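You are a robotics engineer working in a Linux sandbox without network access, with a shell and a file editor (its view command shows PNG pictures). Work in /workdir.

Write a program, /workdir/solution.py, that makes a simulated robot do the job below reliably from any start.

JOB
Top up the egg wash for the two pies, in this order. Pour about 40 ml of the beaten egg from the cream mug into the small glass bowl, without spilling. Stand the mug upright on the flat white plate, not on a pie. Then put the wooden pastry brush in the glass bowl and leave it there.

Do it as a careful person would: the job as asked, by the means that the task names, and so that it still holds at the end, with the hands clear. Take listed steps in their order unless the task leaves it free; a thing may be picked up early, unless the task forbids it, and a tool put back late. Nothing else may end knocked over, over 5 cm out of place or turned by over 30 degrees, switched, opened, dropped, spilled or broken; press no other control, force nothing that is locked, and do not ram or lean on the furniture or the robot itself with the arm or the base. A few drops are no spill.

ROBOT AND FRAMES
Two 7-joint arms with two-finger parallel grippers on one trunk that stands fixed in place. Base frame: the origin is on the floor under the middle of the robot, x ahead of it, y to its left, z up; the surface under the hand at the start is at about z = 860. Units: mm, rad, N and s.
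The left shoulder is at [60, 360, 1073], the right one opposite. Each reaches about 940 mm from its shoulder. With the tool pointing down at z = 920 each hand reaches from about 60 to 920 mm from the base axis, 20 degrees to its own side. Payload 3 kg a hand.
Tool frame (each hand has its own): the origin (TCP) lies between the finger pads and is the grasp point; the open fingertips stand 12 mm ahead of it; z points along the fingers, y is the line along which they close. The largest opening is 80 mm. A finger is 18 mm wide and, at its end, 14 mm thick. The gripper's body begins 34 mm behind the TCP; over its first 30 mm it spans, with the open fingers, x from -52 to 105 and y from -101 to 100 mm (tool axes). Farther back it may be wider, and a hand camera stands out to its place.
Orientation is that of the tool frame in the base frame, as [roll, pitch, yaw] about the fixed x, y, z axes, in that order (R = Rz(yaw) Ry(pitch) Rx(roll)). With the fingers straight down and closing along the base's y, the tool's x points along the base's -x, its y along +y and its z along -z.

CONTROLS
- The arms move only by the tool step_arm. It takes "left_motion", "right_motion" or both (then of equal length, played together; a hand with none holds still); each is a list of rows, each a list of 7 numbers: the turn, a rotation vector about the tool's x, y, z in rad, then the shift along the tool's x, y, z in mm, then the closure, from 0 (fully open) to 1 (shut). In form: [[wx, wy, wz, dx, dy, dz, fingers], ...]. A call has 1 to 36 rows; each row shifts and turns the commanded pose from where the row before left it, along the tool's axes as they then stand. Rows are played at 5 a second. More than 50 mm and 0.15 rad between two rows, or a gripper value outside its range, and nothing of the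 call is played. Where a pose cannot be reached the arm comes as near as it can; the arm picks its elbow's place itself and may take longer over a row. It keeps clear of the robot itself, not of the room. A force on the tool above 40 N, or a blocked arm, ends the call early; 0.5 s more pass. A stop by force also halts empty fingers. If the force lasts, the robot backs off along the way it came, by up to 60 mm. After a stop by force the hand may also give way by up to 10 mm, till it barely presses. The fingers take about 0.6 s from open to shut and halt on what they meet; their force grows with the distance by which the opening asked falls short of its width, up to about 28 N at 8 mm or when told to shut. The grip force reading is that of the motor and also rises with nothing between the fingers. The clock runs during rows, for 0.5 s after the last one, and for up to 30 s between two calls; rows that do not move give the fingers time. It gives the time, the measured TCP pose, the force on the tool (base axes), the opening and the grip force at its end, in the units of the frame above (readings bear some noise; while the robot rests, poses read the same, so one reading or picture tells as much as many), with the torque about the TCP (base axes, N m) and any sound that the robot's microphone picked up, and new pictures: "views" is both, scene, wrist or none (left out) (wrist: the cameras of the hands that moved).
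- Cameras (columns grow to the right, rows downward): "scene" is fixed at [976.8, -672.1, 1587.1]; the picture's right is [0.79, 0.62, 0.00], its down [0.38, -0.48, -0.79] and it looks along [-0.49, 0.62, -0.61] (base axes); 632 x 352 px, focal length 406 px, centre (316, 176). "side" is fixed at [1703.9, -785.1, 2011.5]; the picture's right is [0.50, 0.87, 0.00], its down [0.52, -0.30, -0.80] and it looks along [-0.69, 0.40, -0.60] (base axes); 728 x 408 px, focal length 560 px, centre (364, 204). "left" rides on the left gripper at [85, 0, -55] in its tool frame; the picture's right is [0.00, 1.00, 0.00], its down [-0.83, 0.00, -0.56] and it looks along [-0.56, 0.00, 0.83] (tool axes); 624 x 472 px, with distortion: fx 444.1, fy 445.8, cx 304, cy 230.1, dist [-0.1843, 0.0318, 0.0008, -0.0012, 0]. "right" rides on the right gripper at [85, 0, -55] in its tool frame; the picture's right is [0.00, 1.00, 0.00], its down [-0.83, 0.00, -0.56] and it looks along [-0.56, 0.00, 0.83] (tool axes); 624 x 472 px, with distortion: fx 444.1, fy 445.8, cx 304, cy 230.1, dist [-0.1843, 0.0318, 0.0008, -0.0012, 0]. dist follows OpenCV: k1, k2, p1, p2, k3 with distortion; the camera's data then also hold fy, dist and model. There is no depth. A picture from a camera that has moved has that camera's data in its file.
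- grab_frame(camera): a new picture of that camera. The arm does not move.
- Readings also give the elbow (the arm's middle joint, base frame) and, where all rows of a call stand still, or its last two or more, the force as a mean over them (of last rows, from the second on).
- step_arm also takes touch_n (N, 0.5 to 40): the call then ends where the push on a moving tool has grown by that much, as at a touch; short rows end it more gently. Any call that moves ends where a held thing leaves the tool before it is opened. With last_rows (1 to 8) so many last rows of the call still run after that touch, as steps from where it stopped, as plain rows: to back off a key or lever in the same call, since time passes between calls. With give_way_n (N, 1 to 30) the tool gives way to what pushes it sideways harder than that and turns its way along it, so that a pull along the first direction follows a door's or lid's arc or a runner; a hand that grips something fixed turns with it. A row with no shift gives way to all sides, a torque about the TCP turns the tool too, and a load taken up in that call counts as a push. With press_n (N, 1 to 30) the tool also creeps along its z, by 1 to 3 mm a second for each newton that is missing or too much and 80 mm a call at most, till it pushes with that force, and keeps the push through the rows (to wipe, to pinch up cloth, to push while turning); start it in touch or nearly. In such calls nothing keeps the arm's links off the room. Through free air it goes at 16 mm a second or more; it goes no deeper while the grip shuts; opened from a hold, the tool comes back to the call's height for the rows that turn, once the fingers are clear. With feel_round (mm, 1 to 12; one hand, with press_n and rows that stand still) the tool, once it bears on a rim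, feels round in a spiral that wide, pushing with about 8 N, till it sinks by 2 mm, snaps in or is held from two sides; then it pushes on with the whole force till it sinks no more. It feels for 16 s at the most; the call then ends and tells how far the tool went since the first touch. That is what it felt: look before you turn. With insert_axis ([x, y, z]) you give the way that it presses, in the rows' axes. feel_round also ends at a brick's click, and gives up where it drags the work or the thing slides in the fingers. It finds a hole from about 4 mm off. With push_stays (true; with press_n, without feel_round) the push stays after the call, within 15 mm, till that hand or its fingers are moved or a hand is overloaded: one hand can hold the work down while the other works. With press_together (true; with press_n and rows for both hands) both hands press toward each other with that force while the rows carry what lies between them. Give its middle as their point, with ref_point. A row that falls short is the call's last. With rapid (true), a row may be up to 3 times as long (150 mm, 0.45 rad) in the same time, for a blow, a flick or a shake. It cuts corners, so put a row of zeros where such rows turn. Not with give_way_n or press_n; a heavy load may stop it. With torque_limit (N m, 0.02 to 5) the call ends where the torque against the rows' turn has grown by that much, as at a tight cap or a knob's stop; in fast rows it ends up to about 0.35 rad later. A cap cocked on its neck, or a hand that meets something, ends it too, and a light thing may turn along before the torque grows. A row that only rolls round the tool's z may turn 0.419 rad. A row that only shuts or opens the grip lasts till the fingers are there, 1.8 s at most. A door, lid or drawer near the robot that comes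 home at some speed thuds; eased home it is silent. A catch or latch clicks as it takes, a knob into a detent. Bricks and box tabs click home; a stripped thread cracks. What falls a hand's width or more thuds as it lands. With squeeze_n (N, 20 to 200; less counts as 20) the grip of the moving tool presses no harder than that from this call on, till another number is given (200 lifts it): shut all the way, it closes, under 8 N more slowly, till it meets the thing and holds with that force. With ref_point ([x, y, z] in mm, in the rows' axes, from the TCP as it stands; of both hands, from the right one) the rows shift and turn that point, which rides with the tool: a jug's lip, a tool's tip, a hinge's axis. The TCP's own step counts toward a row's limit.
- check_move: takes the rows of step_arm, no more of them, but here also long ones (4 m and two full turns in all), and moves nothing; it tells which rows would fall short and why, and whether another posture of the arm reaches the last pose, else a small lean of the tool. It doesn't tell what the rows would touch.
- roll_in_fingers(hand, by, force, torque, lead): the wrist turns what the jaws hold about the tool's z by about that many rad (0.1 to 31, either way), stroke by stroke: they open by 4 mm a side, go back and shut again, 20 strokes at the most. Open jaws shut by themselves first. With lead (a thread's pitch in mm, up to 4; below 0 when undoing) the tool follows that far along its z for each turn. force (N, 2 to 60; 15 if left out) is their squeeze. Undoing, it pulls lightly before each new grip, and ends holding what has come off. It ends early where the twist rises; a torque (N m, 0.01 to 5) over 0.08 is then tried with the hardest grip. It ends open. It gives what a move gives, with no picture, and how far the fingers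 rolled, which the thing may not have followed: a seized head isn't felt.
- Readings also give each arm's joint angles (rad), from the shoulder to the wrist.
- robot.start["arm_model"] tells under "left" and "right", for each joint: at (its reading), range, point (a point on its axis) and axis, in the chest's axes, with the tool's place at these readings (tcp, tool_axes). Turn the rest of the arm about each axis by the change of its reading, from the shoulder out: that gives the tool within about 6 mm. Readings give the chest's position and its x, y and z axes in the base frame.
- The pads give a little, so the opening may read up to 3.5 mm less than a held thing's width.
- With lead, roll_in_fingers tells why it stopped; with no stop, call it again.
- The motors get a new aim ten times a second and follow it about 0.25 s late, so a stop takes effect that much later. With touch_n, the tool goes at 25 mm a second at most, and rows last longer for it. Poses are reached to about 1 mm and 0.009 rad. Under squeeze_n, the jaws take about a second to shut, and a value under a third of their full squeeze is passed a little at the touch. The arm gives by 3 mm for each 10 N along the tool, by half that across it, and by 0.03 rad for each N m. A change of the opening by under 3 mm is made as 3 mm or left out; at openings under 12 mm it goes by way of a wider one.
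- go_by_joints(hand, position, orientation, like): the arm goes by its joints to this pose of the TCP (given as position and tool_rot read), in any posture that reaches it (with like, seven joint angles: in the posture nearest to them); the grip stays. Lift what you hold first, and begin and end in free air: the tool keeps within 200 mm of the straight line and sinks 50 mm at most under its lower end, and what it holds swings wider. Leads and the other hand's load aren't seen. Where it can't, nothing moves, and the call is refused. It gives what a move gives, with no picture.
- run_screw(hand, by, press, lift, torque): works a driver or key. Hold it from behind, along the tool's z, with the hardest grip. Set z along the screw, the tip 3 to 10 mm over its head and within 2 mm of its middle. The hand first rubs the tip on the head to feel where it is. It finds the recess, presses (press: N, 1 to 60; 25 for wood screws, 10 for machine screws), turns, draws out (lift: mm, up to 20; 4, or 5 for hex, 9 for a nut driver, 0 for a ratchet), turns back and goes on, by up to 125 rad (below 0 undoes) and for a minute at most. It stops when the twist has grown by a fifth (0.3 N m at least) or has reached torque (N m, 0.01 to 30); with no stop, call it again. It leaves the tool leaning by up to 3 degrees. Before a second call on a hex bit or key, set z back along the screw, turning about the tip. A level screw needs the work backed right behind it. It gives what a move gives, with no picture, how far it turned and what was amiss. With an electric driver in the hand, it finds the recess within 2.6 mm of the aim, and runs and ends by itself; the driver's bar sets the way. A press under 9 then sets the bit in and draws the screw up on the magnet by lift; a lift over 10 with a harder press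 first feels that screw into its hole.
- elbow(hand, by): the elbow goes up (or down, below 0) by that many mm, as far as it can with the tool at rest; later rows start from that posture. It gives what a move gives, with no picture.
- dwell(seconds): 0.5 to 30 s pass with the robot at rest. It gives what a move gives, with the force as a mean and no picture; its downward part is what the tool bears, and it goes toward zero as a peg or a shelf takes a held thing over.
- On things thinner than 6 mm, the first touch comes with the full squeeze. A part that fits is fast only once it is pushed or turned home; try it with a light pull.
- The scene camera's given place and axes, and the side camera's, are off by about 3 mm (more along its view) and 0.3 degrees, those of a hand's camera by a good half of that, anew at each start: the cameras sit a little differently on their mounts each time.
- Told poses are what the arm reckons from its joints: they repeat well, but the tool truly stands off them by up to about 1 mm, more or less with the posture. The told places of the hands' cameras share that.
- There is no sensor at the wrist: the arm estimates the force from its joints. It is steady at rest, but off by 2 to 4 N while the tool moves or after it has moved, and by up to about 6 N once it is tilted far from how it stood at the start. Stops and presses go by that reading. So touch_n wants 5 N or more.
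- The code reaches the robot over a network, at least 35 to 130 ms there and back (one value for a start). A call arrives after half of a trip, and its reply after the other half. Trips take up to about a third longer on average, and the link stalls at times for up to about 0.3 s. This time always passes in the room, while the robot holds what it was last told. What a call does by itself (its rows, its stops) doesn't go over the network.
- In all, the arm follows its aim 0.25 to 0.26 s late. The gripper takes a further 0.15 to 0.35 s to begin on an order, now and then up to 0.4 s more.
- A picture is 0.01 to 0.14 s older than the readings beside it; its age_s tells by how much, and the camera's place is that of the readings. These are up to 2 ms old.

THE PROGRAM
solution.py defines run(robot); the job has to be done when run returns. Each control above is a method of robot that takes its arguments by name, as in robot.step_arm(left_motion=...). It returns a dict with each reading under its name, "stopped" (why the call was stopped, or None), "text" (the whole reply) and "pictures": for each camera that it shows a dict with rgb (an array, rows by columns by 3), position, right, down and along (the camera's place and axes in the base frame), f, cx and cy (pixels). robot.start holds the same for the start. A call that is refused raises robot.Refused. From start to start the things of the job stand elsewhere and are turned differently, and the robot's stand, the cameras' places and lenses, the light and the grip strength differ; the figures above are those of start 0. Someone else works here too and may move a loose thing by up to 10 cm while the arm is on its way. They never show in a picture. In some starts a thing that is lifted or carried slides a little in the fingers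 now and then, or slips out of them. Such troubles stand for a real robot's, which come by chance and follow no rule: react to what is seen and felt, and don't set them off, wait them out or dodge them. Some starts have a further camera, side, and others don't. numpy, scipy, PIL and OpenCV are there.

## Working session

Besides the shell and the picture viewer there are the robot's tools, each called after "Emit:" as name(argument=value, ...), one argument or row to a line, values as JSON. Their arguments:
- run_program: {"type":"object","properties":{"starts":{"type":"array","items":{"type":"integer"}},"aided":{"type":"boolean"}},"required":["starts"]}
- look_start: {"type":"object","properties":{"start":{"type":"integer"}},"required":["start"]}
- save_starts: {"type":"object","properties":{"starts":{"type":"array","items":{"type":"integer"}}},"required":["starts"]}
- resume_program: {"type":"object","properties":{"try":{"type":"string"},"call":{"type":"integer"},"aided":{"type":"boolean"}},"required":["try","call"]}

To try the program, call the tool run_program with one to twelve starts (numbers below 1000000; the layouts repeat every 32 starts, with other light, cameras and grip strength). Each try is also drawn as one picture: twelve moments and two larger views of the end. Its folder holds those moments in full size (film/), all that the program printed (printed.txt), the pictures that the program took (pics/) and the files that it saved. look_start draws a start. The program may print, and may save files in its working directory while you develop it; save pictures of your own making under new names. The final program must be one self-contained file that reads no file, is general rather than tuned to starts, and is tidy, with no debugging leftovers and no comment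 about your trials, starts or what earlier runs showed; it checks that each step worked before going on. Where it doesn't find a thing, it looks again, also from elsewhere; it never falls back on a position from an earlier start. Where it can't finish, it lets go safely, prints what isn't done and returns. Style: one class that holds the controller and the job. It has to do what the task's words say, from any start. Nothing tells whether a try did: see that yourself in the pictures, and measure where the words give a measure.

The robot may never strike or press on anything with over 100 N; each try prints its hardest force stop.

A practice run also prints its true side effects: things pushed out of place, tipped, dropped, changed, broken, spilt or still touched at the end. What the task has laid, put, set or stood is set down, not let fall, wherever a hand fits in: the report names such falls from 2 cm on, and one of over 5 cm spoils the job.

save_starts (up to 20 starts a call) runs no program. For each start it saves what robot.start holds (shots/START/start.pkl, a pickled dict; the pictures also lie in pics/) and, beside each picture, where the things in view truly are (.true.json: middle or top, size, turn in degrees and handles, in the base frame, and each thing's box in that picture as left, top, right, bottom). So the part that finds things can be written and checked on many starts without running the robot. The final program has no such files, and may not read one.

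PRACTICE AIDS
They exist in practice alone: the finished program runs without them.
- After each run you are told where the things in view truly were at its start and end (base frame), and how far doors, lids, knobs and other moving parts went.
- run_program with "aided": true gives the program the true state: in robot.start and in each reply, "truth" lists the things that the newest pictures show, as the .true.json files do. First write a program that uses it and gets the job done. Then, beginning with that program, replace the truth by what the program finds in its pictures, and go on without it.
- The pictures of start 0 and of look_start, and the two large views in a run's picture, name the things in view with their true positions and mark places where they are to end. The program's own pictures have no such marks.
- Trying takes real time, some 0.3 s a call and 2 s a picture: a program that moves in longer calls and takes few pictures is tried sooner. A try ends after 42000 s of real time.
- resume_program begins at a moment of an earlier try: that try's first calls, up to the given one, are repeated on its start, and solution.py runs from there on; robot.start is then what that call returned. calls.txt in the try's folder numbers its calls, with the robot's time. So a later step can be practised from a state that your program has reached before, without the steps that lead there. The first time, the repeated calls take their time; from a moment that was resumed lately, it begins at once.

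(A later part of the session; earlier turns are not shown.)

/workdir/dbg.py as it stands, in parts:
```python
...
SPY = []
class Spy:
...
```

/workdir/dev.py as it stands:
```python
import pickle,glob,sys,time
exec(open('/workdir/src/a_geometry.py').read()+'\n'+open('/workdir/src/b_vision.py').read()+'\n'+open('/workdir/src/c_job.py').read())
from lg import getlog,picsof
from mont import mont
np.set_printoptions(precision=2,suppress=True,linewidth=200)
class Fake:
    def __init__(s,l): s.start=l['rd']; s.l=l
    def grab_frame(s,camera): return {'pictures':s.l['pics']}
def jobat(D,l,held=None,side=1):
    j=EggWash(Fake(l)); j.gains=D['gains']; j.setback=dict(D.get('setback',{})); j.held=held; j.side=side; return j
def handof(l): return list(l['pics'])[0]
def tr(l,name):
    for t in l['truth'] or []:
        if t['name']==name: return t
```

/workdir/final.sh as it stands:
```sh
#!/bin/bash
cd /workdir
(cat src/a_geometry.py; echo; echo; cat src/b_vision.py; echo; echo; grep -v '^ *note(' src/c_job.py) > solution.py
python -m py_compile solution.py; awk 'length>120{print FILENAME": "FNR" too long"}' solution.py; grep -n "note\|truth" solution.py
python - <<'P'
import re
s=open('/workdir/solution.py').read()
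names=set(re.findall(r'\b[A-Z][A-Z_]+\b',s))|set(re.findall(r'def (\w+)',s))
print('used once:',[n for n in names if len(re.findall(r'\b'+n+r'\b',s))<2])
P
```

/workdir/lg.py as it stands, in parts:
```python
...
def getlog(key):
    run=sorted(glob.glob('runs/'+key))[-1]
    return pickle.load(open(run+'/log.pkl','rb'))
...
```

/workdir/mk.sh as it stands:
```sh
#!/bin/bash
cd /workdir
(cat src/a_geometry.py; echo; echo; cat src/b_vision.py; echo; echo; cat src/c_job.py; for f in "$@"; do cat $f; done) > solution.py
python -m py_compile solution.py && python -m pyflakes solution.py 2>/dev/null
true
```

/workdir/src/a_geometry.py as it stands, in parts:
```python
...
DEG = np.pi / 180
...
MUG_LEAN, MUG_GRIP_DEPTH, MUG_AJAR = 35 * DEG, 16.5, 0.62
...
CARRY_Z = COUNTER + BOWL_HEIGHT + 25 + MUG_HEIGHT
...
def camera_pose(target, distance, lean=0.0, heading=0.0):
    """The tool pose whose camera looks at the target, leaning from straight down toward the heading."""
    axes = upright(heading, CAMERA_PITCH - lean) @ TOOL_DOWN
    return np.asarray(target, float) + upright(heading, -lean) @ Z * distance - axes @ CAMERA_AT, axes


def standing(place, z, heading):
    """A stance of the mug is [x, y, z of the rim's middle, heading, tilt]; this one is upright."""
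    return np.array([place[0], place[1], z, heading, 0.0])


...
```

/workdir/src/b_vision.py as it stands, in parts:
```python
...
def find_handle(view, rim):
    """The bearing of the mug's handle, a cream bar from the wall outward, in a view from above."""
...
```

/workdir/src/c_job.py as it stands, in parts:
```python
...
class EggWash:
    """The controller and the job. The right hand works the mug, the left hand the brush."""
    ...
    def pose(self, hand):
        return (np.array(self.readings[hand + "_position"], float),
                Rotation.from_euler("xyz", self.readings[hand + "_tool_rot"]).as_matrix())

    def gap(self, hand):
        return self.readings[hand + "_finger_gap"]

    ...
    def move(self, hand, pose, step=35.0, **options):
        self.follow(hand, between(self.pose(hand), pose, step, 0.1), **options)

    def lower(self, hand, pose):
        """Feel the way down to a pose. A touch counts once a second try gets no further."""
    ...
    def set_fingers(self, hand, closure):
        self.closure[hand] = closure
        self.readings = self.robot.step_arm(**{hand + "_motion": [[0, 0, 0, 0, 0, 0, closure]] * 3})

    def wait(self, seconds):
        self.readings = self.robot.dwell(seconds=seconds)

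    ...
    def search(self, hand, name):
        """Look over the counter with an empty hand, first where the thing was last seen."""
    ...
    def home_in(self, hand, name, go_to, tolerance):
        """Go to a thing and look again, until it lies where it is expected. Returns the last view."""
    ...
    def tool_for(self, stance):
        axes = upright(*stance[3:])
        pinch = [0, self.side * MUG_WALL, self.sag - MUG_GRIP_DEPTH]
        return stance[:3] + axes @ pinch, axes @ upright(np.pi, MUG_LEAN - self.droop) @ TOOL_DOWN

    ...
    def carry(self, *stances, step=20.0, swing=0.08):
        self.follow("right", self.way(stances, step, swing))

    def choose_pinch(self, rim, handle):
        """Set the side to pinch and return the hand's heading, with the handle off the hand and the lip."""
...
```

Emit:
run_program(
  starts=[2],
  aided=true,
)

```text
start 2: the program ran to its end; ended at 43 s after 48 calls; force stops 0; side effects: mug broken; spilled 91 ml or g; something was spilt; picture: runs/035_start2/film.png
truly, at the start (base frame, mm): mug middle [328.0, -209.0, 907.0], turned 152.0 degrees; glass bowl middle [421.0, 167.0, 887.0], turned 90.0 degrees; side plate middle [867.0, -157.0, 870.0], turned 179.0 degrees; pastry brush middle [321.0, 51.0, 869.0], turned -87.0 degrees; rolling pin middle [609.0, 280.0, 881.0], turned -15.0 degrees; fork middle [441.0, 259.0, 866.0], turned -38.0 degrees; meat pie middle [497.0, -242.0, 881.0], turned 90.0 degrees; flour bag middle [577.0, -471.0, 946.0], turned 134.0 degrees; frying pan middle [671.0, 595.0, 903.0], turned 70.0 degrees; meat pie middle [498.0, -22.0, 881.0], turned 90.0 degrees
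truly, at the end (base frame, mm): mug middle [-8862.0, 36529.0, -60003.0], turned 173.0 degrees; glass bowl middle [421.0, 167.0, 887.0], turned 90.0 degrees; side plate middle [867.0, -157.0, 870.0], turned 179.0 degrees; pastry brush middle [321.0, 51.0, 869.0], turned -87.0 degrees; meat pie middle [497.0, -242.0, 881.0], turned 90.0 degrees; meat pie middle [498.0, -22.0, 881.0], turned 90.0 degrees; rolling pin middle [609.0, 280.0, 881.0], turned -15.0 degrees; fork middle [441.0, 259.0, 866.0], turned -38.0 degrees; flour bag middle [577.0, -471.0, 946.0], turned 134.0 degrees; frying pan middle [671.0, 595.0, 903.0], turned 70.0 degrees; dough ball middle [538.0, -583.0, 884.0]
handle 152.0 heading 207.0
rim [ 340.1 -217.2  955. ]
10 above F [-1.9, 0.9, 1.7] gap 80.0 0.2 None ([328.0, -209.0, 907.0], 152.0, 0)
12 behind F [-0.9, 0.6, 2.0] gap 80.0 0.0 None ([328.0, -209.0, 907.0], 152.0, 0)
14 short 25 F [-0.1, 0.3, 0.3] gap 80.0 0.0 None ([327.0, -209.0, 907.0], 152.0, 0)
16 short 20 F [0.8, 0.9, 0.3] gap 80.0 0.0 None ([326.0, -209.0, 908.0], 148.0, 0)
18 short 16 F [0.2, -0.7, 1.4] gap 80.0 0.0 None ([324.0, -208.0, 908.0], 145.0, 0)
20 short 12 F [0.2, 0.3, 0.8] gap 80.0 0.1 None ([323.0, -208.0, 908.0], 143.0, 0)
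22 short 8 F [0.7, 0.5, 1.8] gap 80.0 0.0 None ([323.0, -208.0, 907.0], 142.0, 0)
24 short 4 F [0.3, 0.8, 0.7] gap 80.0 0.1 None ([322.0, -208.0, 907.0], 140.0, 0)
26 short 0 F [-2.0, 1.8, 2.0] gap 80.0 0.1 None ([320.0, -209.0, 907.0], 143.0, 0)
28 shut F [-1.9, 2.2, 1.6] gap 79.0 37.2 None ([320.0, -209.0, 908.0], 143.0, 0)
30 lifted F [-0.5, 1.0, -2.7] gap 79.0 37.2 None ([321.0, -209.0, 988.0], 142.0, 0)
33 tilt 30 F [-0.6, -0.6, -3.6] gap 79.0 36.9 None ([342.0, -197.0, 988.0], 139.0, 29)
36 tilt 55 F [0.3, -0.2, -1.9] gap 79.2 36.5 None ([347.0, -196.0, 987.0], 140.0, 28)
38 upright F [-1.2, 1.3, -1.7] gap 79.2 37.4 None ([307.0, -215.0, 996.0], 140.0, 26)
42 down F [0.2, 1.3, -2.5] gap 79.2 36.8 stopped in row 2 (right hand): the force on the tool changed by as much as was asked; the commanded pose now lies on the row's line, as far along as the tool got ([306.0, -216.0, 920.0], 140.0, 26)
44 open F [0.1, 1.4, 1.4] gap 80.0 0.1 None ([-8862.0, 36529.0, -60003.0], 173.0, 73)
46 retreated F [-0.5, 0.3, 0.9] gap 80.0 0.1 None ([-8862.0, 36529.0, -60003.0], 173.0, 73)
48 up F [-1.6, 1.0, 0.5] gap 80.0 0.1 None ([-8862.0, 36529.0, -60003.0], 173.0, 73)
```

```bash
cd /workdir && cat > x2.py <<'P'

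MUG_LEAN, MUG_GRIP_DEPTH = 0.0, 32.0
def run(robot):
    spy = Spy(robot); j = EggWash(spy); SPY.append(spy)
    def tell(tag):
        r = spy.grab_frame(camera='right')
        t = [x for x in r['truth'] if x['name'] == 'mug']
        print(spy.n, tag, 'z', j.pose('right')[0][2], 'gap', j.gap('right'), j.readings['right_grasp_force'], j.readings['stopped'], t and (t[0]['centre'], t[0]['yaw'], t[0]['tilt']))
    try:
        j.search("right", "mug")
        view = j.home_in("right", "mug", lambda rim: j.move("right", camera_pose(rim, 190, 0, 0.3)), 8.0)
        rim = j.seen["mug"]
        handle = find_handle(view, rim)
        heading = j.choose_pinch(rim, handle)
        j.closure['right'] = MUG_AJAR
        j.carry(standing(rim, CARRY_Z, heading), step=30.0, swing=0.1)
        j.carry(standing(rim, rim[2] + 50, heading))
        print('short', j.lower('right', j.tool_for(standing(rim, rim[2], heading))))
        j.set_fingers('right', 1.0); j.held = 'mug'
        try:
            j.carry(standing(rim, CARRY_Z, heading), step=10.0); tell('lifted')
            j.carry(standing((430, 0), CARRY_Z, 330 * DEG)); tell('carried')
        except RuntimeError as e:
            print(e); j.wait(1.0); tell('lost')
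    except Exception:
        traceback.print_exc(file=sys.stdout)
    finally:
        pickle.dump(dict(log=spy.log, gains=j.gains, setback=j.setback, truth0=robot.start.get('truth')), open('log.pkl', 'wb'))
P
./mk.sh dbg.py x2.py; grep -l "slid\|slipped" runs/*/printed.txt
```

```text
runs/015_start28/printed.txt
runs/025_start28/printed.txt
runs/026_start44/printed.txt
runs/027_start47/printed.txt
runs/027_start48/printed.txt
runs/027_start49/printed.txt
runs/027_start50/printed.txt
runs/027_start51/printed.txt
runs/027_start52/printed.txt
runs/030_start53/printed.txt
runs/030_start59/printed.txt
runs/031_start8232/printed.txt
runs/033_start20000/printed.txt
runs/033_start21026/printed.txt
runs/033_start22051/printed.txt
runs/033_start26154/printed.txt
```

Emit:
run_program(
  starts=[20000,21026,22051,26154,8232,59],
  aided=true,
)

```text
start 20000: the program ran to its end; ended at 23 s after 15 calls; force stops 0; side effects: mug is still touched; picture: runs/036_start20000/film.png
truly, at the start (base frame, mm): mug middle [371.0, -252.0, 907.0], turned 63.0 degrees; glass bowl middle [471.0, 117.0, 887.0], turned 90.0 degrees; side plate middle [848.0, 4.0, 870.0], turned -174.0 degrees; pastry brush middle [371.0, 1.0, 869.0], turned -87.0 degrees; fork middle [491.0, 209.0, 866.0], turned -38.0 degrees; meat pie middle [547.0, -292.0, 881.0], turned 90.0 degrees; rolling pin middle [659.0, 230.0, 881.0], turned -15.0 degrees; meat pie middle [548.0, -72.0, 881.0], turned 90.0 degrees; flour bag middle [627.0, -521.0, 946.0], turned 134.0 degrees
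truly, at the end (base frame, mm): mug middle [420.0, -12.0, 987.0], turned -130.0 degrees; glass bowl middle [471.0, 117.0, 887.0], turned 90.0 degrees; side plate middle [848.0, 4.0, 870.0], turned -174.0 degrees; pastry brush middle [371.0, 1.0, 869.0], turned -87.0 degrees; meat pie middle [548.0, -72.0, 881.0], turned 90.0 degrees; fork middle [491.0, 209.0, 866.0], turned -38.0 degrees; rolling pin middle [659.0, 230.0, 881.0], turned -15.0 degrees; meat pie middle [547.0, -292.0, 881.0], turned 90.0 degrees
short 0.0
12 lifted z 1002.2 gap 4.8 27.0 None ([370.0, -256.0, 985.0], 61.0, 2)
15 carried z 1003.0 gap 4.8 27.0 None ([420.0, -12.0, 987.0], -130.0, 1)

start 21026: the program ran to its end; ended at 19 s after 14 calls; force stops 0; side effects: mug is still touched; picture: runs/036_start21026/film.png
truly, at the start (base frame, mm): mug middle [328.0, -210.0, 907.0], turned 152.0 degrees; glass bowl middle [421.0, 167.0, 887.0], turned 90.0 degrees; side plate middle [867.0, -157.0, 870.0], turned 179.0 degrees; pastry brush middle [321.0, 51.0, 869.0], turned -87.0 degrees; meat pie middle [497.0, -242.0, 881.0], turned 90.0 degrees; flour bag middle [577.0, -471.0, 946.0], turned 134.0 degrees; rolling pin middle [609.0, 280.0, 881.0], turned -15.0 degrees; meat pie middle [498.0, -22.0, 881.0], turned 90.0 degrees; fork middle [441.0, 259.0, 866.0], turned -38.0 degrees; frying pan middle [671.0, 595.0, 903.0], turned 70.0 degrees
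truly, at the end (base frame, mm): mug middle [421.0, -12.0, 986.0], turned -127.0 degrees; glass bowl middle [421.0, 167.0, 887.0], turned 90.0 degrees; side plate middle [867.0, -157.0, 870.0], turned 179.0 degrees; pastry brush middle [321.0, 51.0, 869.0], turned -87.0 degrees; meat pie middle [498.0, -22.0, 881.0], turned 90.0 degrees; fork middle [441.0, 259.0, 866.0], turned -38.0 degrees; meat pie middle [497.0, -242.0, 881.0], turned 90.0 degrees; rolling pin middle [609.0, 280.0, 881.0], turned -15.0 degrees; frying pan middle [671.0, 595.0, 903.0], turned 70.0 degrees
short -0.39999999999997726
12 lifted z 1003.0 gap 5.4 26.2 None ([331.0, -213.0, 987.0], 154.0, 2)
14 carried z 1002.4 gap 5.1 25.6 None ([421.0, -12.0, 986.0], -127.0, 2)

start 22051: the program ran to its end; ended at 24 s after 15 calls; force stops 0; side effects: mug is still touched; picture: runs/036_start22051/film.png
truly, at the start (base frame, mm): mug middle [278.0, -158.0, 907.0], turned -116.0 degrees; glass bowl middle [371.0, 167.0, 887.0], turned 90.0 degrees; side plate middle [720.0, 46.0, 870.0], turned 82.0 degrees; pastry brush middle [271.0, 51.0, 869.0], turned -87.0 degrees; rolling pin middle [559.0, 280.0, 881.0], turned -15.0 degrees; meat pie middle [447.0, -242.0, 881.0], turned 90.0 degrees; flour bag middle [527.0, -471.0, 946.0], turned 134.0 degrees; fork middle [391.0, 259.0, 866.0], turned -38.0 degrees; meat pie middle [448.0, -22.0, 881.0], turned 90.0 degrees
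truly, at the end (base frame, mm): mug middle [439.0, 13.0, 977.0], turned 56.0 degrees; glass bowl middle [371.0, 167.0, 887.0], turned 90.0 degrees; side plate middle [720.0, 46.0, 870.0], turned 82.0 degrees; pastry brush middle [271.0, 51.0, 869.0], turned -87.0 degrees; meat pie middle [448.0, -22.0, 881.0], turned 90.0 degrees; meat pie middle [447.0, -242.0, 881.0], turned 90.0 degrees; fork middle [391.0, 259.0, 866.0], turned -38.0 degrees; rolling pin middle [559.0, 280.0, 881.0], turned -15.0 degrees
short -0.5
12 lifted z 1002.7 gap 5.9 44.0 None ([280.0, -155.0, 985.0], -117.0, 2)
15 carried z 1003.1 gap 5.7 44.0 None ([439.0, 13.0, 977.0], 56.0, 2)

start 26154: the program ran to its end; ended at 19 s after 14 calls; force stops 0; side effects: mug is still touched; picture: runs/036_start26154/film.png
truly, at the start (base frame, mm): mug middle [326.0, -170.0, 907.0], turned 151.0 degrees; glass bowl middle [421.0, 117.0, 887.0], turned 90.0 degrees; side plate middle [794.0, -24.0, 870.0], turned -93.0 degrees; pastry brush middle [321.0, 1.0, 869.0], turned -87.0 degrees; meat pie middle [497.0, -292.0, 881.0], turned 90.0 degrees; meat pie middle [498.0, -72.0, 881.0], turned 90.0 degrees; rolling pin middle [609.0, 230.0, 881.0], turned -15.0 degrees; flour bag middle [577.0, -521.0, 946.0], turned 134.0 degrees; fork middle [441.0, 209.0, 866.0], turned -38.0 degrees; frying pan middle [671.0, 545.0, 903.0], turned 70.0 degrees
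truly, at the end (base frame, mm): mug middle [420.0, -11.0, 986.0], turned -132.0 degrees; glass bowl middle [421.0, 117.0, 887.0], turned 90.0 degrees; side plate middle [794.0, -24.0, 870.0], turned -93.0 degrees; pastry brush middle [321.0, 1.0, 869.0], turned -87.0 degrees; meat pie middle [498.0, -72.0, 881.0], turned 90.0 degrees; fork middle [441.0, 209.0, 866.0], turned -38.0 degrees; rolling pin middle [609.0, 230.0, 881.0], turned -15.0 degrees; meat pie middle [497.0, -292.0, 881.0], turned 90.0 degrees; frying pan middle [671.0, 545.0, 903.0], turned 70.0 degrees
short -0.20000000000004547
12 lifted z 1002.4 gap 4.6 29.1 None ([329.0, -172.0, 984.0], 149.0, 2)
14 carried z 1004.2 gap 4.6 29.0 None ([420.0, -11.0, 986.0], -132.0, 1)

start 8232: the program ran to its end; ended at 20 s after 17 calls; force stops 0; side effects: mug is still touched; picture: runs/036_start8232/film.png
truly, at the start (base frame, mm): mug middle [326.0, -320.0, 907.0], turned -33.0 degrees; glass bowl middle [421.0, 117.0, 887.0], turned 90.0 degrees; side plate middle [823.0, -209.0, 870.0], turned -17.0 degrees; pastry brush middle [321.0, 1.0, 869.0], turned -87.0 degrees; rolling pin middle [609.0, 230.0, 881.0], turned -15.0 degrees; fork middle [441.0, 209.0, 866.0], turned -38.0 degrees; meat pie middle [498.0, -72.0, 881.0], turned 90.0 degrees; meat pie middle [497.0, -292.0, 881.0], turned 90.0 degrees; flour bag middle [577.0, -521.0, 946.0], turned 134.0 degrees
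truly, at the end (base frame, mm): mug middle [428.0, 16.0, 983.0], turned 97.0 degrees; glass bowl middle [421.0, 117.0, 887.0], turned 90.0 degrees; side plate middle [823.0, -209.0, 870.0], turned -17.0 degrees; pastry brush middle [321.0, 1.0, 869.0], turned -87.0 degrees; meat pie middle [498.0, -72.0, 881.0], turned 90.0 degrees; fork middle [441.0, 209.0, 866.0], turned -38.0 degrees; meat pie middle [497.0, -292.0, 881.0], turned 90.0 degrees; rolling pin middle [609.0, 230.0, 881.0], turned -15.0 degrees
short 1.0
15 lifted z 1002.9 gap 4.8 43.4 None ([327.0, -315.0, 985.0], -30.0, 2)
17 carried z 1000.8 gap 4.2 44.0 None ([428.0, 16.0, 983.0], 97.0, 2)

start 59: the program ran to its end; ended at 16 s after 13 calls; force stops 0; side effects: none; picture: runs/036_start59/film.png
truly, at the start (base frame, mm): mug middle [311.0, -229.0, 907.0], turned 93.0 degrees; glass bowl middle [421.0, 67.0, 887.0], turned 90.0 degrees; side plate middle [764.0, -261.0, 870.0], turned 156.0 degrees; pastry brush middle [321.0, -49.0, 869.0], turned -87.0 degrees; flour bag middle [577.0, -571.0, 946.0], turned 134.0 degrees; rolling pin middle [609.0, 180.0, 881.0], turned -15.0 degrees; meat pie middle [497.0, -342.0, 881.0], turned 90.0 degrees; fork middle [441.0, 159.0, 866.0], turned -38.0 degrees; meat pie middle [498.0, -122.0, 881.0], turned 90.0 degrees; pastry trimmings middle [662.0, -656.0, 876.0]; dough ball middle [538.0, -683.0, 884.0]; frying pan middle [671.0, 495.0, 903.0], turned 70.0 degrees
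truly, at the end (base frame, mm): mug middle [325.0, -297.0, 907.0], turned 94.0 degrees; glass bowl middle [421.0, 67.0, 887.0], turned 90.0 degrees; side plate middle [764.0, -261.0, 870.0], turned 156.0 degrees; pastry brush middle [321.0, -49.0, 869.0], turned -87.0 degrees; meat pie middle [497.0, -342.0, 881.0], turned 90.0 degrees; meat pie middle [498.0, -122.0, 881.0], turned 90.0 degrees; rolling pin middle [609.0, 180.0, 881.0], turned -15.0 degrees; fork middle [441.0, 159.0, 866.0], turned -38.0 degrees; flour bag middle [577.0, -571.0, 946.0], turned 134.0 degrees; frying pan middle [671.0, 495.0, 903.0], turned 70.0 degrees
short -0.2999999999999545
the mug slipped out of the fingers
13 lost z 1002.3 gap 0.0 28.7 None ([325.0, -297.0, 907.0], 94.0, 0)
```

```bash
cd /workdir && cp solution_v4.py solution.py && cat runs/036_start59/calls.txt && cat runs/030_start59/printed.txt && python - <<'P'
from dev import *
D=getlog('036_start59')
for l in D['log']:
    t=tr(l,'mug')
    print(l['n'],l['name'],l['tag'],l['rd']['time'],l['rd']['right_position'],l['rd']['right_finger_gap'],l['rd']['right_ft_force'],t and (t['centre'],t['yaw'],t['tilt']))
P
```

```text
1 0.1 s check_move
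2 2.4 s step_arm
3 2.5 s grab_frame
4 4.7 s step_arm
5 4.8 s grab_frame
6 4.9 s check_move
7 6.8 s step_arm
8 7.8 s step_arm
9 10.6 s step_arm
10 12.1 s step_arm
11 14.3 s step_arm
12 15.8 s dwell
13 15.9 s grab_frame
Trouble with pouring 40 ml of egg into the bowl: the mug slipped out of the fingers.
Trouble with pouring 40 ml of egg into the bowl: the mug has slid too far in the fingers.
Trouble with pouring 40 ml of egg into the bowl: the mug has slid too far in the fingers.
Poured 37 ml.
All done.
1 check_move search/reaches 0.0 [565.5, -409.7, 1149.2] 80.0 [0.0, 0.0, 0.0] ([311.0, -229.0, 907.0], 93.0, 0)
2 step_arm search/move 2.4 [398.5, -229.6, 1268.2] 80.0 [0.4, -2.5, -0.8] ([311.0, -229.0, 907.0], 93.0, 0)
3 grab_frame search/look 2.4 [398.5, -229.6, 1268.2] 80.0 [0.4, -2.5, -0.8] ([311.0, -229.0, 907.0], 93.0, 0)
4 step_arm home_in/move 4.7 [348.2, -236.6, 1051.6] 80.0 [0.8, -1.4, 0.7] ([311.0, -229.0, 907.0], 93.0, 0)
5 grab_frame home_in/look 4.7 [348.2, -236.6, 1051.6] 80.0 [0.8, -1.4, 0.7] ([311.0, -229.0, 907.0], 93.0, 0)
6 check_move choose_pinch/can_carry/reaches 4.7 [348.2, -236.6, 1051.6] 80.0 [0.8, -1.4, 0.7] ([311.0, -229.0, 907.0], 93.0, 0)
7 step_arm carry 6.8 [320.6, -285.1, 1002.9] 30.4 [-0.3, -0.6, 0.8] ([311.0, -229.0, 907.0], 93.0, 0)
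8 step_arm carry 7.8 [320.8, -284.2, 973.8] 30.4 [-0.3, -1.5, 2.0] ([311.0, -229.0, 907.0], 93.0, 0)
9 step_arm lower/move 10.6 [320.9, -283.9, 922.7] 30.4 [0.5, 0.0, 1.0] ([311.0, -229.0, 907.0], 93.0, 0)
10 step_arm set_fingers 12.1 [320.9, -283.6, 923.1] 4.8 [0.2, 1.0, 2.9] ([311.0, -231.0, 908.0], 94.0, 0)
11 step_arm carry 14.3 [320.8, -283.7, 1002.4] 0.0 [0.3, -0.8, 0.4] ([325.0, -279.0, 909.0], 90.0, 19)
12 dwell wait 15.8 [320.8, -283.7, 1002.3] 0.0 [0.4, -1.0, 0.5] ([325.0, -297.0, 907.0], 94.0, 0)
13 grab_frame tell 15.8 [320.8, -283.7, 1002.3] 0.0 [0.4, -1.0, 0.5] ([325.0, -297.0, 907.0], 94.0, 0)
```

View /workdir/runs/036_start59/film.png

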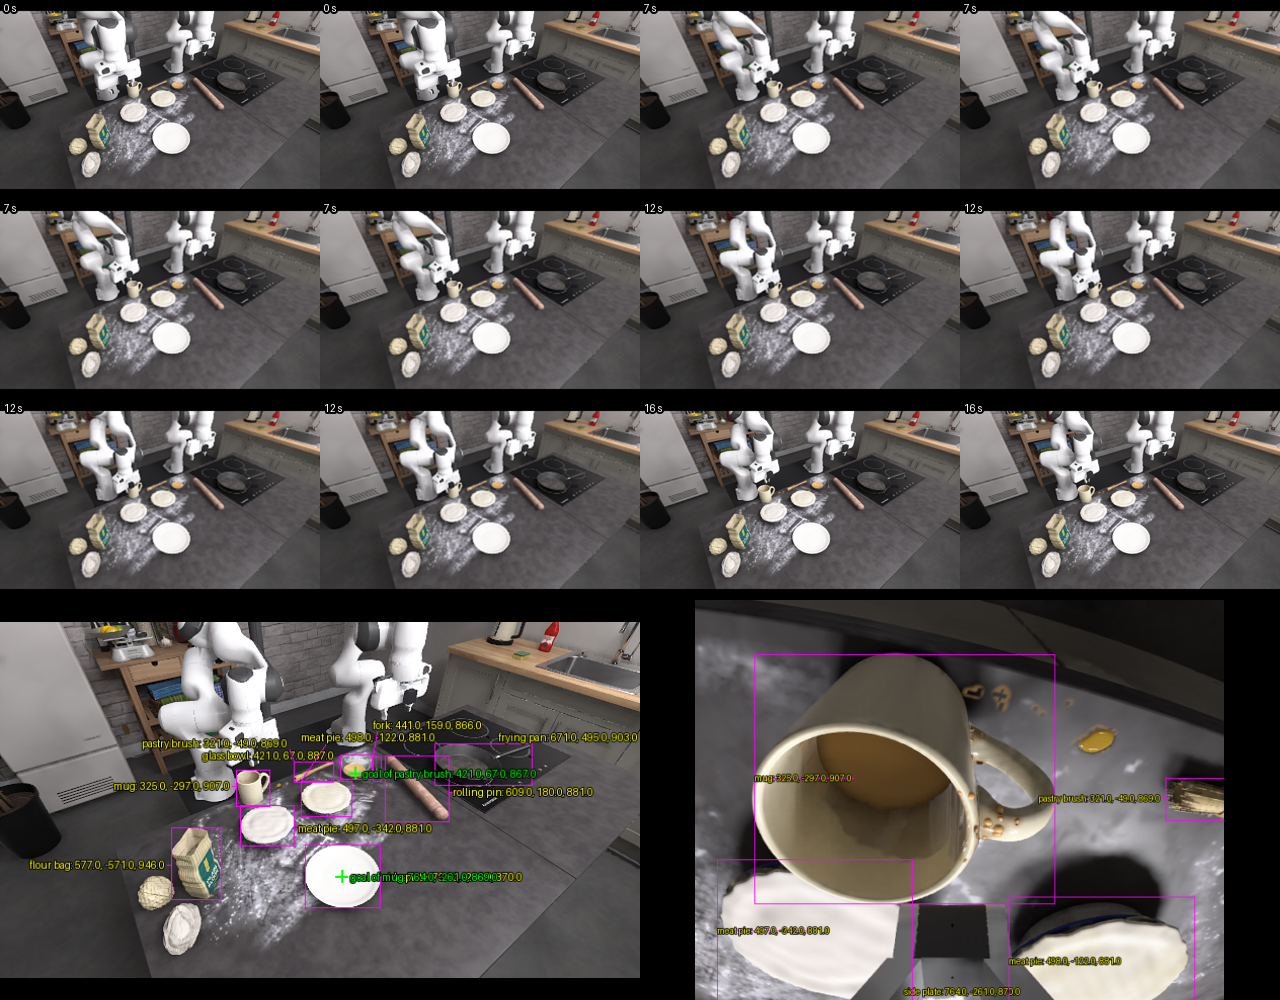

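```bash
cd /workdir && sed 's/^MUG_LEAN, MUG_GRIP_DEPTH = 0.0, 32.0$//' x2.py > x3.py && ./mk.sh dbg.py x3.py && grep -c "0.0, 32.0" solution.py
```

```text
0
```

Emit:
run_program(
  starts=[20000,21026,22051,26154,8232,59],
  aided=true,
)

```text
start 20000: the program ran to its end; ended at 23 s after 15 calls; force stops 0; side effects: mug is still touched; picture: runs/037_start20000/film.png
truly, at the start (base frame, mm): mug middle [371.0, -252.0, 907.0], turned 63.0 degrees; glass bowl middle [471.0, 117.0, 887.0], turned 90.0 degrees; side plate middle [848.0, 4.0, 870.0], turned -174.0 degrees; pastry brush middle [371.0, 1.0, 869.0], turned -87.0 degrees; fork middle [491.0, 209.0, 866.0], turned -38.0 degrees; meat pie middle [547.0, -292.0, 881.0], turned 90.0 degrees; rolling pin middle [659.0, 230.0, 881.0], turned -15.0 degrees; meat pie middle [548.0, -72.0, 881.0], turned 90.0 degrees; flour bag middle [627.0, -521.0, 946.0], turned 134.0 degrees
truly, at the end (base frame, mm): mug middle [423.0, -13.0, 987.0], turned -126.0 degrees; glass bowl middle [471.0, 117.0, 887.0], turned 90.0 degrees; side plate middle [848.0, 4.0, 870.0], turned -174.0 degrees; pastry brush middle [371.0, 1.0, 869.0], turned -87.0 degrees; meat pie middle [548.0, -72.0, 881.0], turned 90.0 degrees; fork middle [491.0, 209.0, 866.0], turned -38.0 degrees; rolling pin middle [659.0, 230.0, 881.0], turned -15.0 degrees; meat pie middle [547.0, -292.0, 881.0], turned 90.0 degrees
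short -0.2999999999999545
12 lifted z 1018.3 gap 6.2 27.1 None ([369.0, -254.0, 985.0], 65.0, 2)
15 carried z 1018.1 gap 6.2 27.4 None ([423.0, -13.0, 987.0], -126.0, 1)

start 21026: the program ran to its end; ended at 19 s after 14 calls; force stops 0; side effects: mug is still touched; picture: runs/037_start21026/film.png
truly, at the start (base frame, mm): mug middle [328.0, -210.0, 907.0], turned 152.0 degrees; glass bowl middle [421.0, 167.0, 887.0], turned 90.0 degrees; side plate middle [867.0, -157.0, 870.0], turned 179.0 degrees; pastry brush middle [321.0, 51.0, 869.0], turned -87.0 degrees; meat pie middle [497.0, -242.0, 881.0], turned 90.0 degrees; flour bag middle [577.0, -471.0, 946.0], turned 134.0 degrees; rolling pin middle [609.0, 280.0, 881.0], turned -15.0 degrees; meat pie middle [498.0, -22.0, 881.0], turned 90.0 degrees; fork middle [441.0, 259.0, 866.0], turned -38.0 degrees; frying pan middle [671.0, 595.0, 903.0], turned 70.0 degrees
truly, at the end (base frame, mm): mug middle [423.0, -11.0, 985.0], turned -124.0 degrees; glass bowl middle [421.0, 167.0, 887.0], turned 90.0 degrees; side plate middle [867.0, -157.0, 870.0], turned 179.0 degrees; pastry brush middle [321.0, 51.0, 869.0], turned -87.0 degrees; meat pie middle [498.0, -22.0, 881.0], turned 90.0 degrees; fork middle [441.0, 259.0, 866.0], turned -38.0 degrees; meat pie middle [497.0, -242.0, 881.0], turned 90.0 degrees; rolling pin middle [609.0, 280.0, 881.0], turned -15.0 degrees; frying pan middle [671.0, 595.0, 903.0], turned 70.0 degrees
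short 0.39999999999997726
12 lifted z 1018.2 gap 6.4 25.6 None ([331.0, -216.0, 985.0], 156.0, 2)
14 carried z 1018.0 gap 6.4 25.7 None ([423.0, -12.0, 985.0], -124.0, 2)

start 22051: the program ran to its end; ended at 24 s after 15 calls; force stops 0; side effects: mug is still touched; picture: runs/037_start22051/film.png
truly, at the start (base frame, mm): mug middle [278.0, -158.0, 907.0], turned -116.0 degrees; glass bowl middle [371.0, 167.0, 887.0], turned 90.0 degrees; side plate middle [720.0, 46.0, 870.0], turned 82.0 degrees; pastry brush middle [271.0, 51.0, 869.0], turned -87.0 degrees; rolling pin middle [559.0, 280.0, 881.0], turned -15.0 degrees; meat pie middle [447.0, -242.0, 881.0], turned 90.0 degrees; flour bag middle [527.0, -471.0, 946.0], turned 134.0 degrees; fork middle [391.0, 259.0, 866.0], turned -38.0 degrees; meat pie middle [448.0, -22.0, 881.0], turned 90.0 degrees
truly, at the end (base frame, mm): mug middle [439.0, 12.0, 986.0], turned 57.0 degrees; glass bowl middle [371.0, 167.0, 887.0], turned 90.0 degrees; side plate middle [720.0, 46.0, 870.0], turned 82.0 degrees; pastry brush middle [271.0, 51.0, 869.0], turned -87.0 degrees; meat pie middle [448.0, -22.0, 881.0], turned 90.0 degrees; meat pie middle [447.0, -242.0, 881.0], turned 90.0 degrees; fork middle [391.0, 259.0, 866.0], turned -38.0 degrees; rolling pin middle [559.0, 280.0, 881.0], turned -15.0 degrees
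short -0.10000000000002274
12 lifted z 1018.2 gap 6.5 43.2 None ([279.0, -155.0, 985.0], -117.0, 2)
15 carried z 1019.0 gap 6.5 43.5 None ([439.0, 12.0, 986.0], 57.0, 2)

start 26154: the program ran to its end; ended at 18 s after 14 calls; force stops 0; side effects: mug is still touched; picture: runs/037_start26154/film.png
truly, at the start (base frame, mm): mug middle [326.0, -170.0, 907.0], turned 151.0 degrees; glass bowl middle [421.0, 117.0, 887.0], turned 90.0 degrees; side plate middle [794.0, -24.0, 870.0], turned -93.0 degrees; pastry brush middle [321.0, 1.0, 869.0], turned -87.0 degrees; meat pie middle [497.0, -292.0, 881.0], turned 90.0 degrees; meat pie middle [498.0, -72.0, 881.0], turned 90.0 degrees; rolling pin middle [609.0, 230.0, 881.0], turned -15.0 degrees; flour bag middle [577.0, -521.0, 946.0], turned 134.0 degrees; fork middle [441.0, 209.0, 866.0], turned -38.0 degrees; frying pan middle [671.0, 545.0, 903.0], turned 70.0 degrees
truly, at the end (base frame, mm): mug middle [423.0, -12.0, 984.0], turned -128.0 degrees; glass bowl middle [421.0, 117.0, 887.0], turned 90.0 degrees; side plate middle [794.0, -24.0, 870.0], turned -93.0 degrees; pastry brush middle [321.0, 1.0, 869.0], turned -87.0 degrees; meat pie middle [498.0, -72.0, 881.0], turned 90.0 degrees; fork middle [441.0, 209.0, 866.0], turned -38.0 degrees; rolling pin middle [609.0, 230.0, 881.0], turned -15.0 degrees; meat pie middle [497.0, -292.0, 881.0], turned 90.0 degrees; frying pan middle [671.0, 545.0, 903.0], turned 70.0 degrees
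short 0.6000000000000227
12 lifted z 1018.5 gap 6.1 28.8 None ([329.0, -174.0, 985.0], 153.0, 2)
14 carried z 1017.8 gap 6.1 29.2 None ([423.0, -12.0, 984.0], -128.0, 2)

start 8232: the program ran to its end; ended at 19 s after 14 calls; force stops 0; side effects: mug is still touched; picture: runs/037_start8232/film.png
truly, at the start (base frame, mm): mug middle [326.0, -320.0, 907.0], turned -33.0 degrees; glass bowl middle [421.0, 117.0, 887.0], turned 90.0 degrees; side plate middle [823.0, -209.0, 870.0], turned -17.0 degrees; pastry brush middle [321.0, 1.0, 869.0], turned -87.0 degrees; rolling pin middle [609.0, 230.0, 881.0], turned -15.0 degrees; fork middle [441.0, 209.0, 866.0], turned -38.0 degrees; meat pie middle [498.0, -72.0, 881.0], turned 90.0 degrees; meat pie middle [497.0, -292.0, 881.0], turned 90.0 degrees; flour bag middle [577.0, -521.0, 946.0], turned 134.0 degrees
truly, at the end (base frame, mm): mug middle [439.0, 12.0, 982.0], turned 72.0 degrees; glass bowl middle [421.0, 117.0, 887.0], turned 90.0 degrees; side plate middle [823.0, -209.0, 870.0], turned -17.0 degrees; pastry brush middle [321.0, 1.0, 869.0], turned -87.0 degrees; meat pie middle [498.0, -72.0, 881.0], turned 90.0 degrees; fork middle [441.0, 209.0, 866.0], turned -38.0 degrees; meat pie middle [497.0, -292.0, 881.0], turned 90.0 degrees; rolling pin middle [609.0, 230.0, 881.0], turned -15.0 degrees
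short 0.2999999999999545
12 lifted z 1018.6 gap 5.6 44.3 None ([325.0, -315.0, 985.0], -30.0, 2)
14 carried z 1017.8 gap 5.6 43.6 None ([439.0, 12.0, 982.0], 72.0, 4)

start 59: the program ran to its end; ended at 20 s after 14 calls; force stops 0; side effects: mug is still touched; picture: runs/037_start59/film.png
truly, at the start (base frame, mm): mug middle [311.0, -229.0, 907.0], turned 93.0 degrees; glass bowl middle [421.0, 67.0, 887.0], turned 90.0 degrees; side plate middle [764.0, -261.0, 870.0], turned 156.0 degrees; pastry brush middle [321.0, -49.0, 869.0], turned -87.0 degrees; flour bag middle [577.0, -571.0, 946.0], turned 134.0 degrees; rolling pin middle [609.0, 180.0, 881.0], turned -15.0 degrees; meat pie middle [497.0, -342.0, 881.0], turned 90.0 degrees; fork middle [441.0, 159.0, 866.0], turned -38.0 degrees; meat pie middle [498.0, -122.0, 881.0], turned 90.0 degrees; pastry trimmings middle [662.0, -656.0, 876.0]; dough ball middle [538.0, -683.0, 884.0]; frying pan middle [671.0, 495.0, 903.0], turned 70.0 degrees
truly, at the end (base frame, mm): mug middle [424.0, -12.0, 987.0], turned -129.0 degrees; glass bowl middle [421.0, 67.0, 887.0], turned 90.0 degrees; side plate middle [764.0, -261.0, 870.0], turned 156.0 degrees; pastry brush middle [321.0, -49.0, 869.0], turned -87.0 degrees; fork middle [441.0, 159.0, 866.0], turned -38.0 degrees; meat pie middle [498.0, -122.0, 881.0], turned 90.0 degrees; rolling pin middle [609.0, 180.0, 881.0], turned -15.0 degrees; meat pie middle [497.0, -342.0, 881.0], turned 90.0 degrees; frying pan middle [671.0, 495.0, 903.0], turned 70.0 degrees
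short -0.39999999999997726
12 lifted z 1018.3 gap 6.0 40.7 None ([309.0, -233.0, 985.0], 95.0, 3)
14 carried z 1019.8 gap 6.0 41.3 None ([424.0, -12.0, 987.0], -129.0, 2)
```

```bash
cd /workdir && ./final.sh && cmp solution.py solution_v4.py && echo "clean final build restored"
```

```text
used once: ['INTER_LINEAR', 'MORPH_CLOSE', '__init__']
clean final build restored
```

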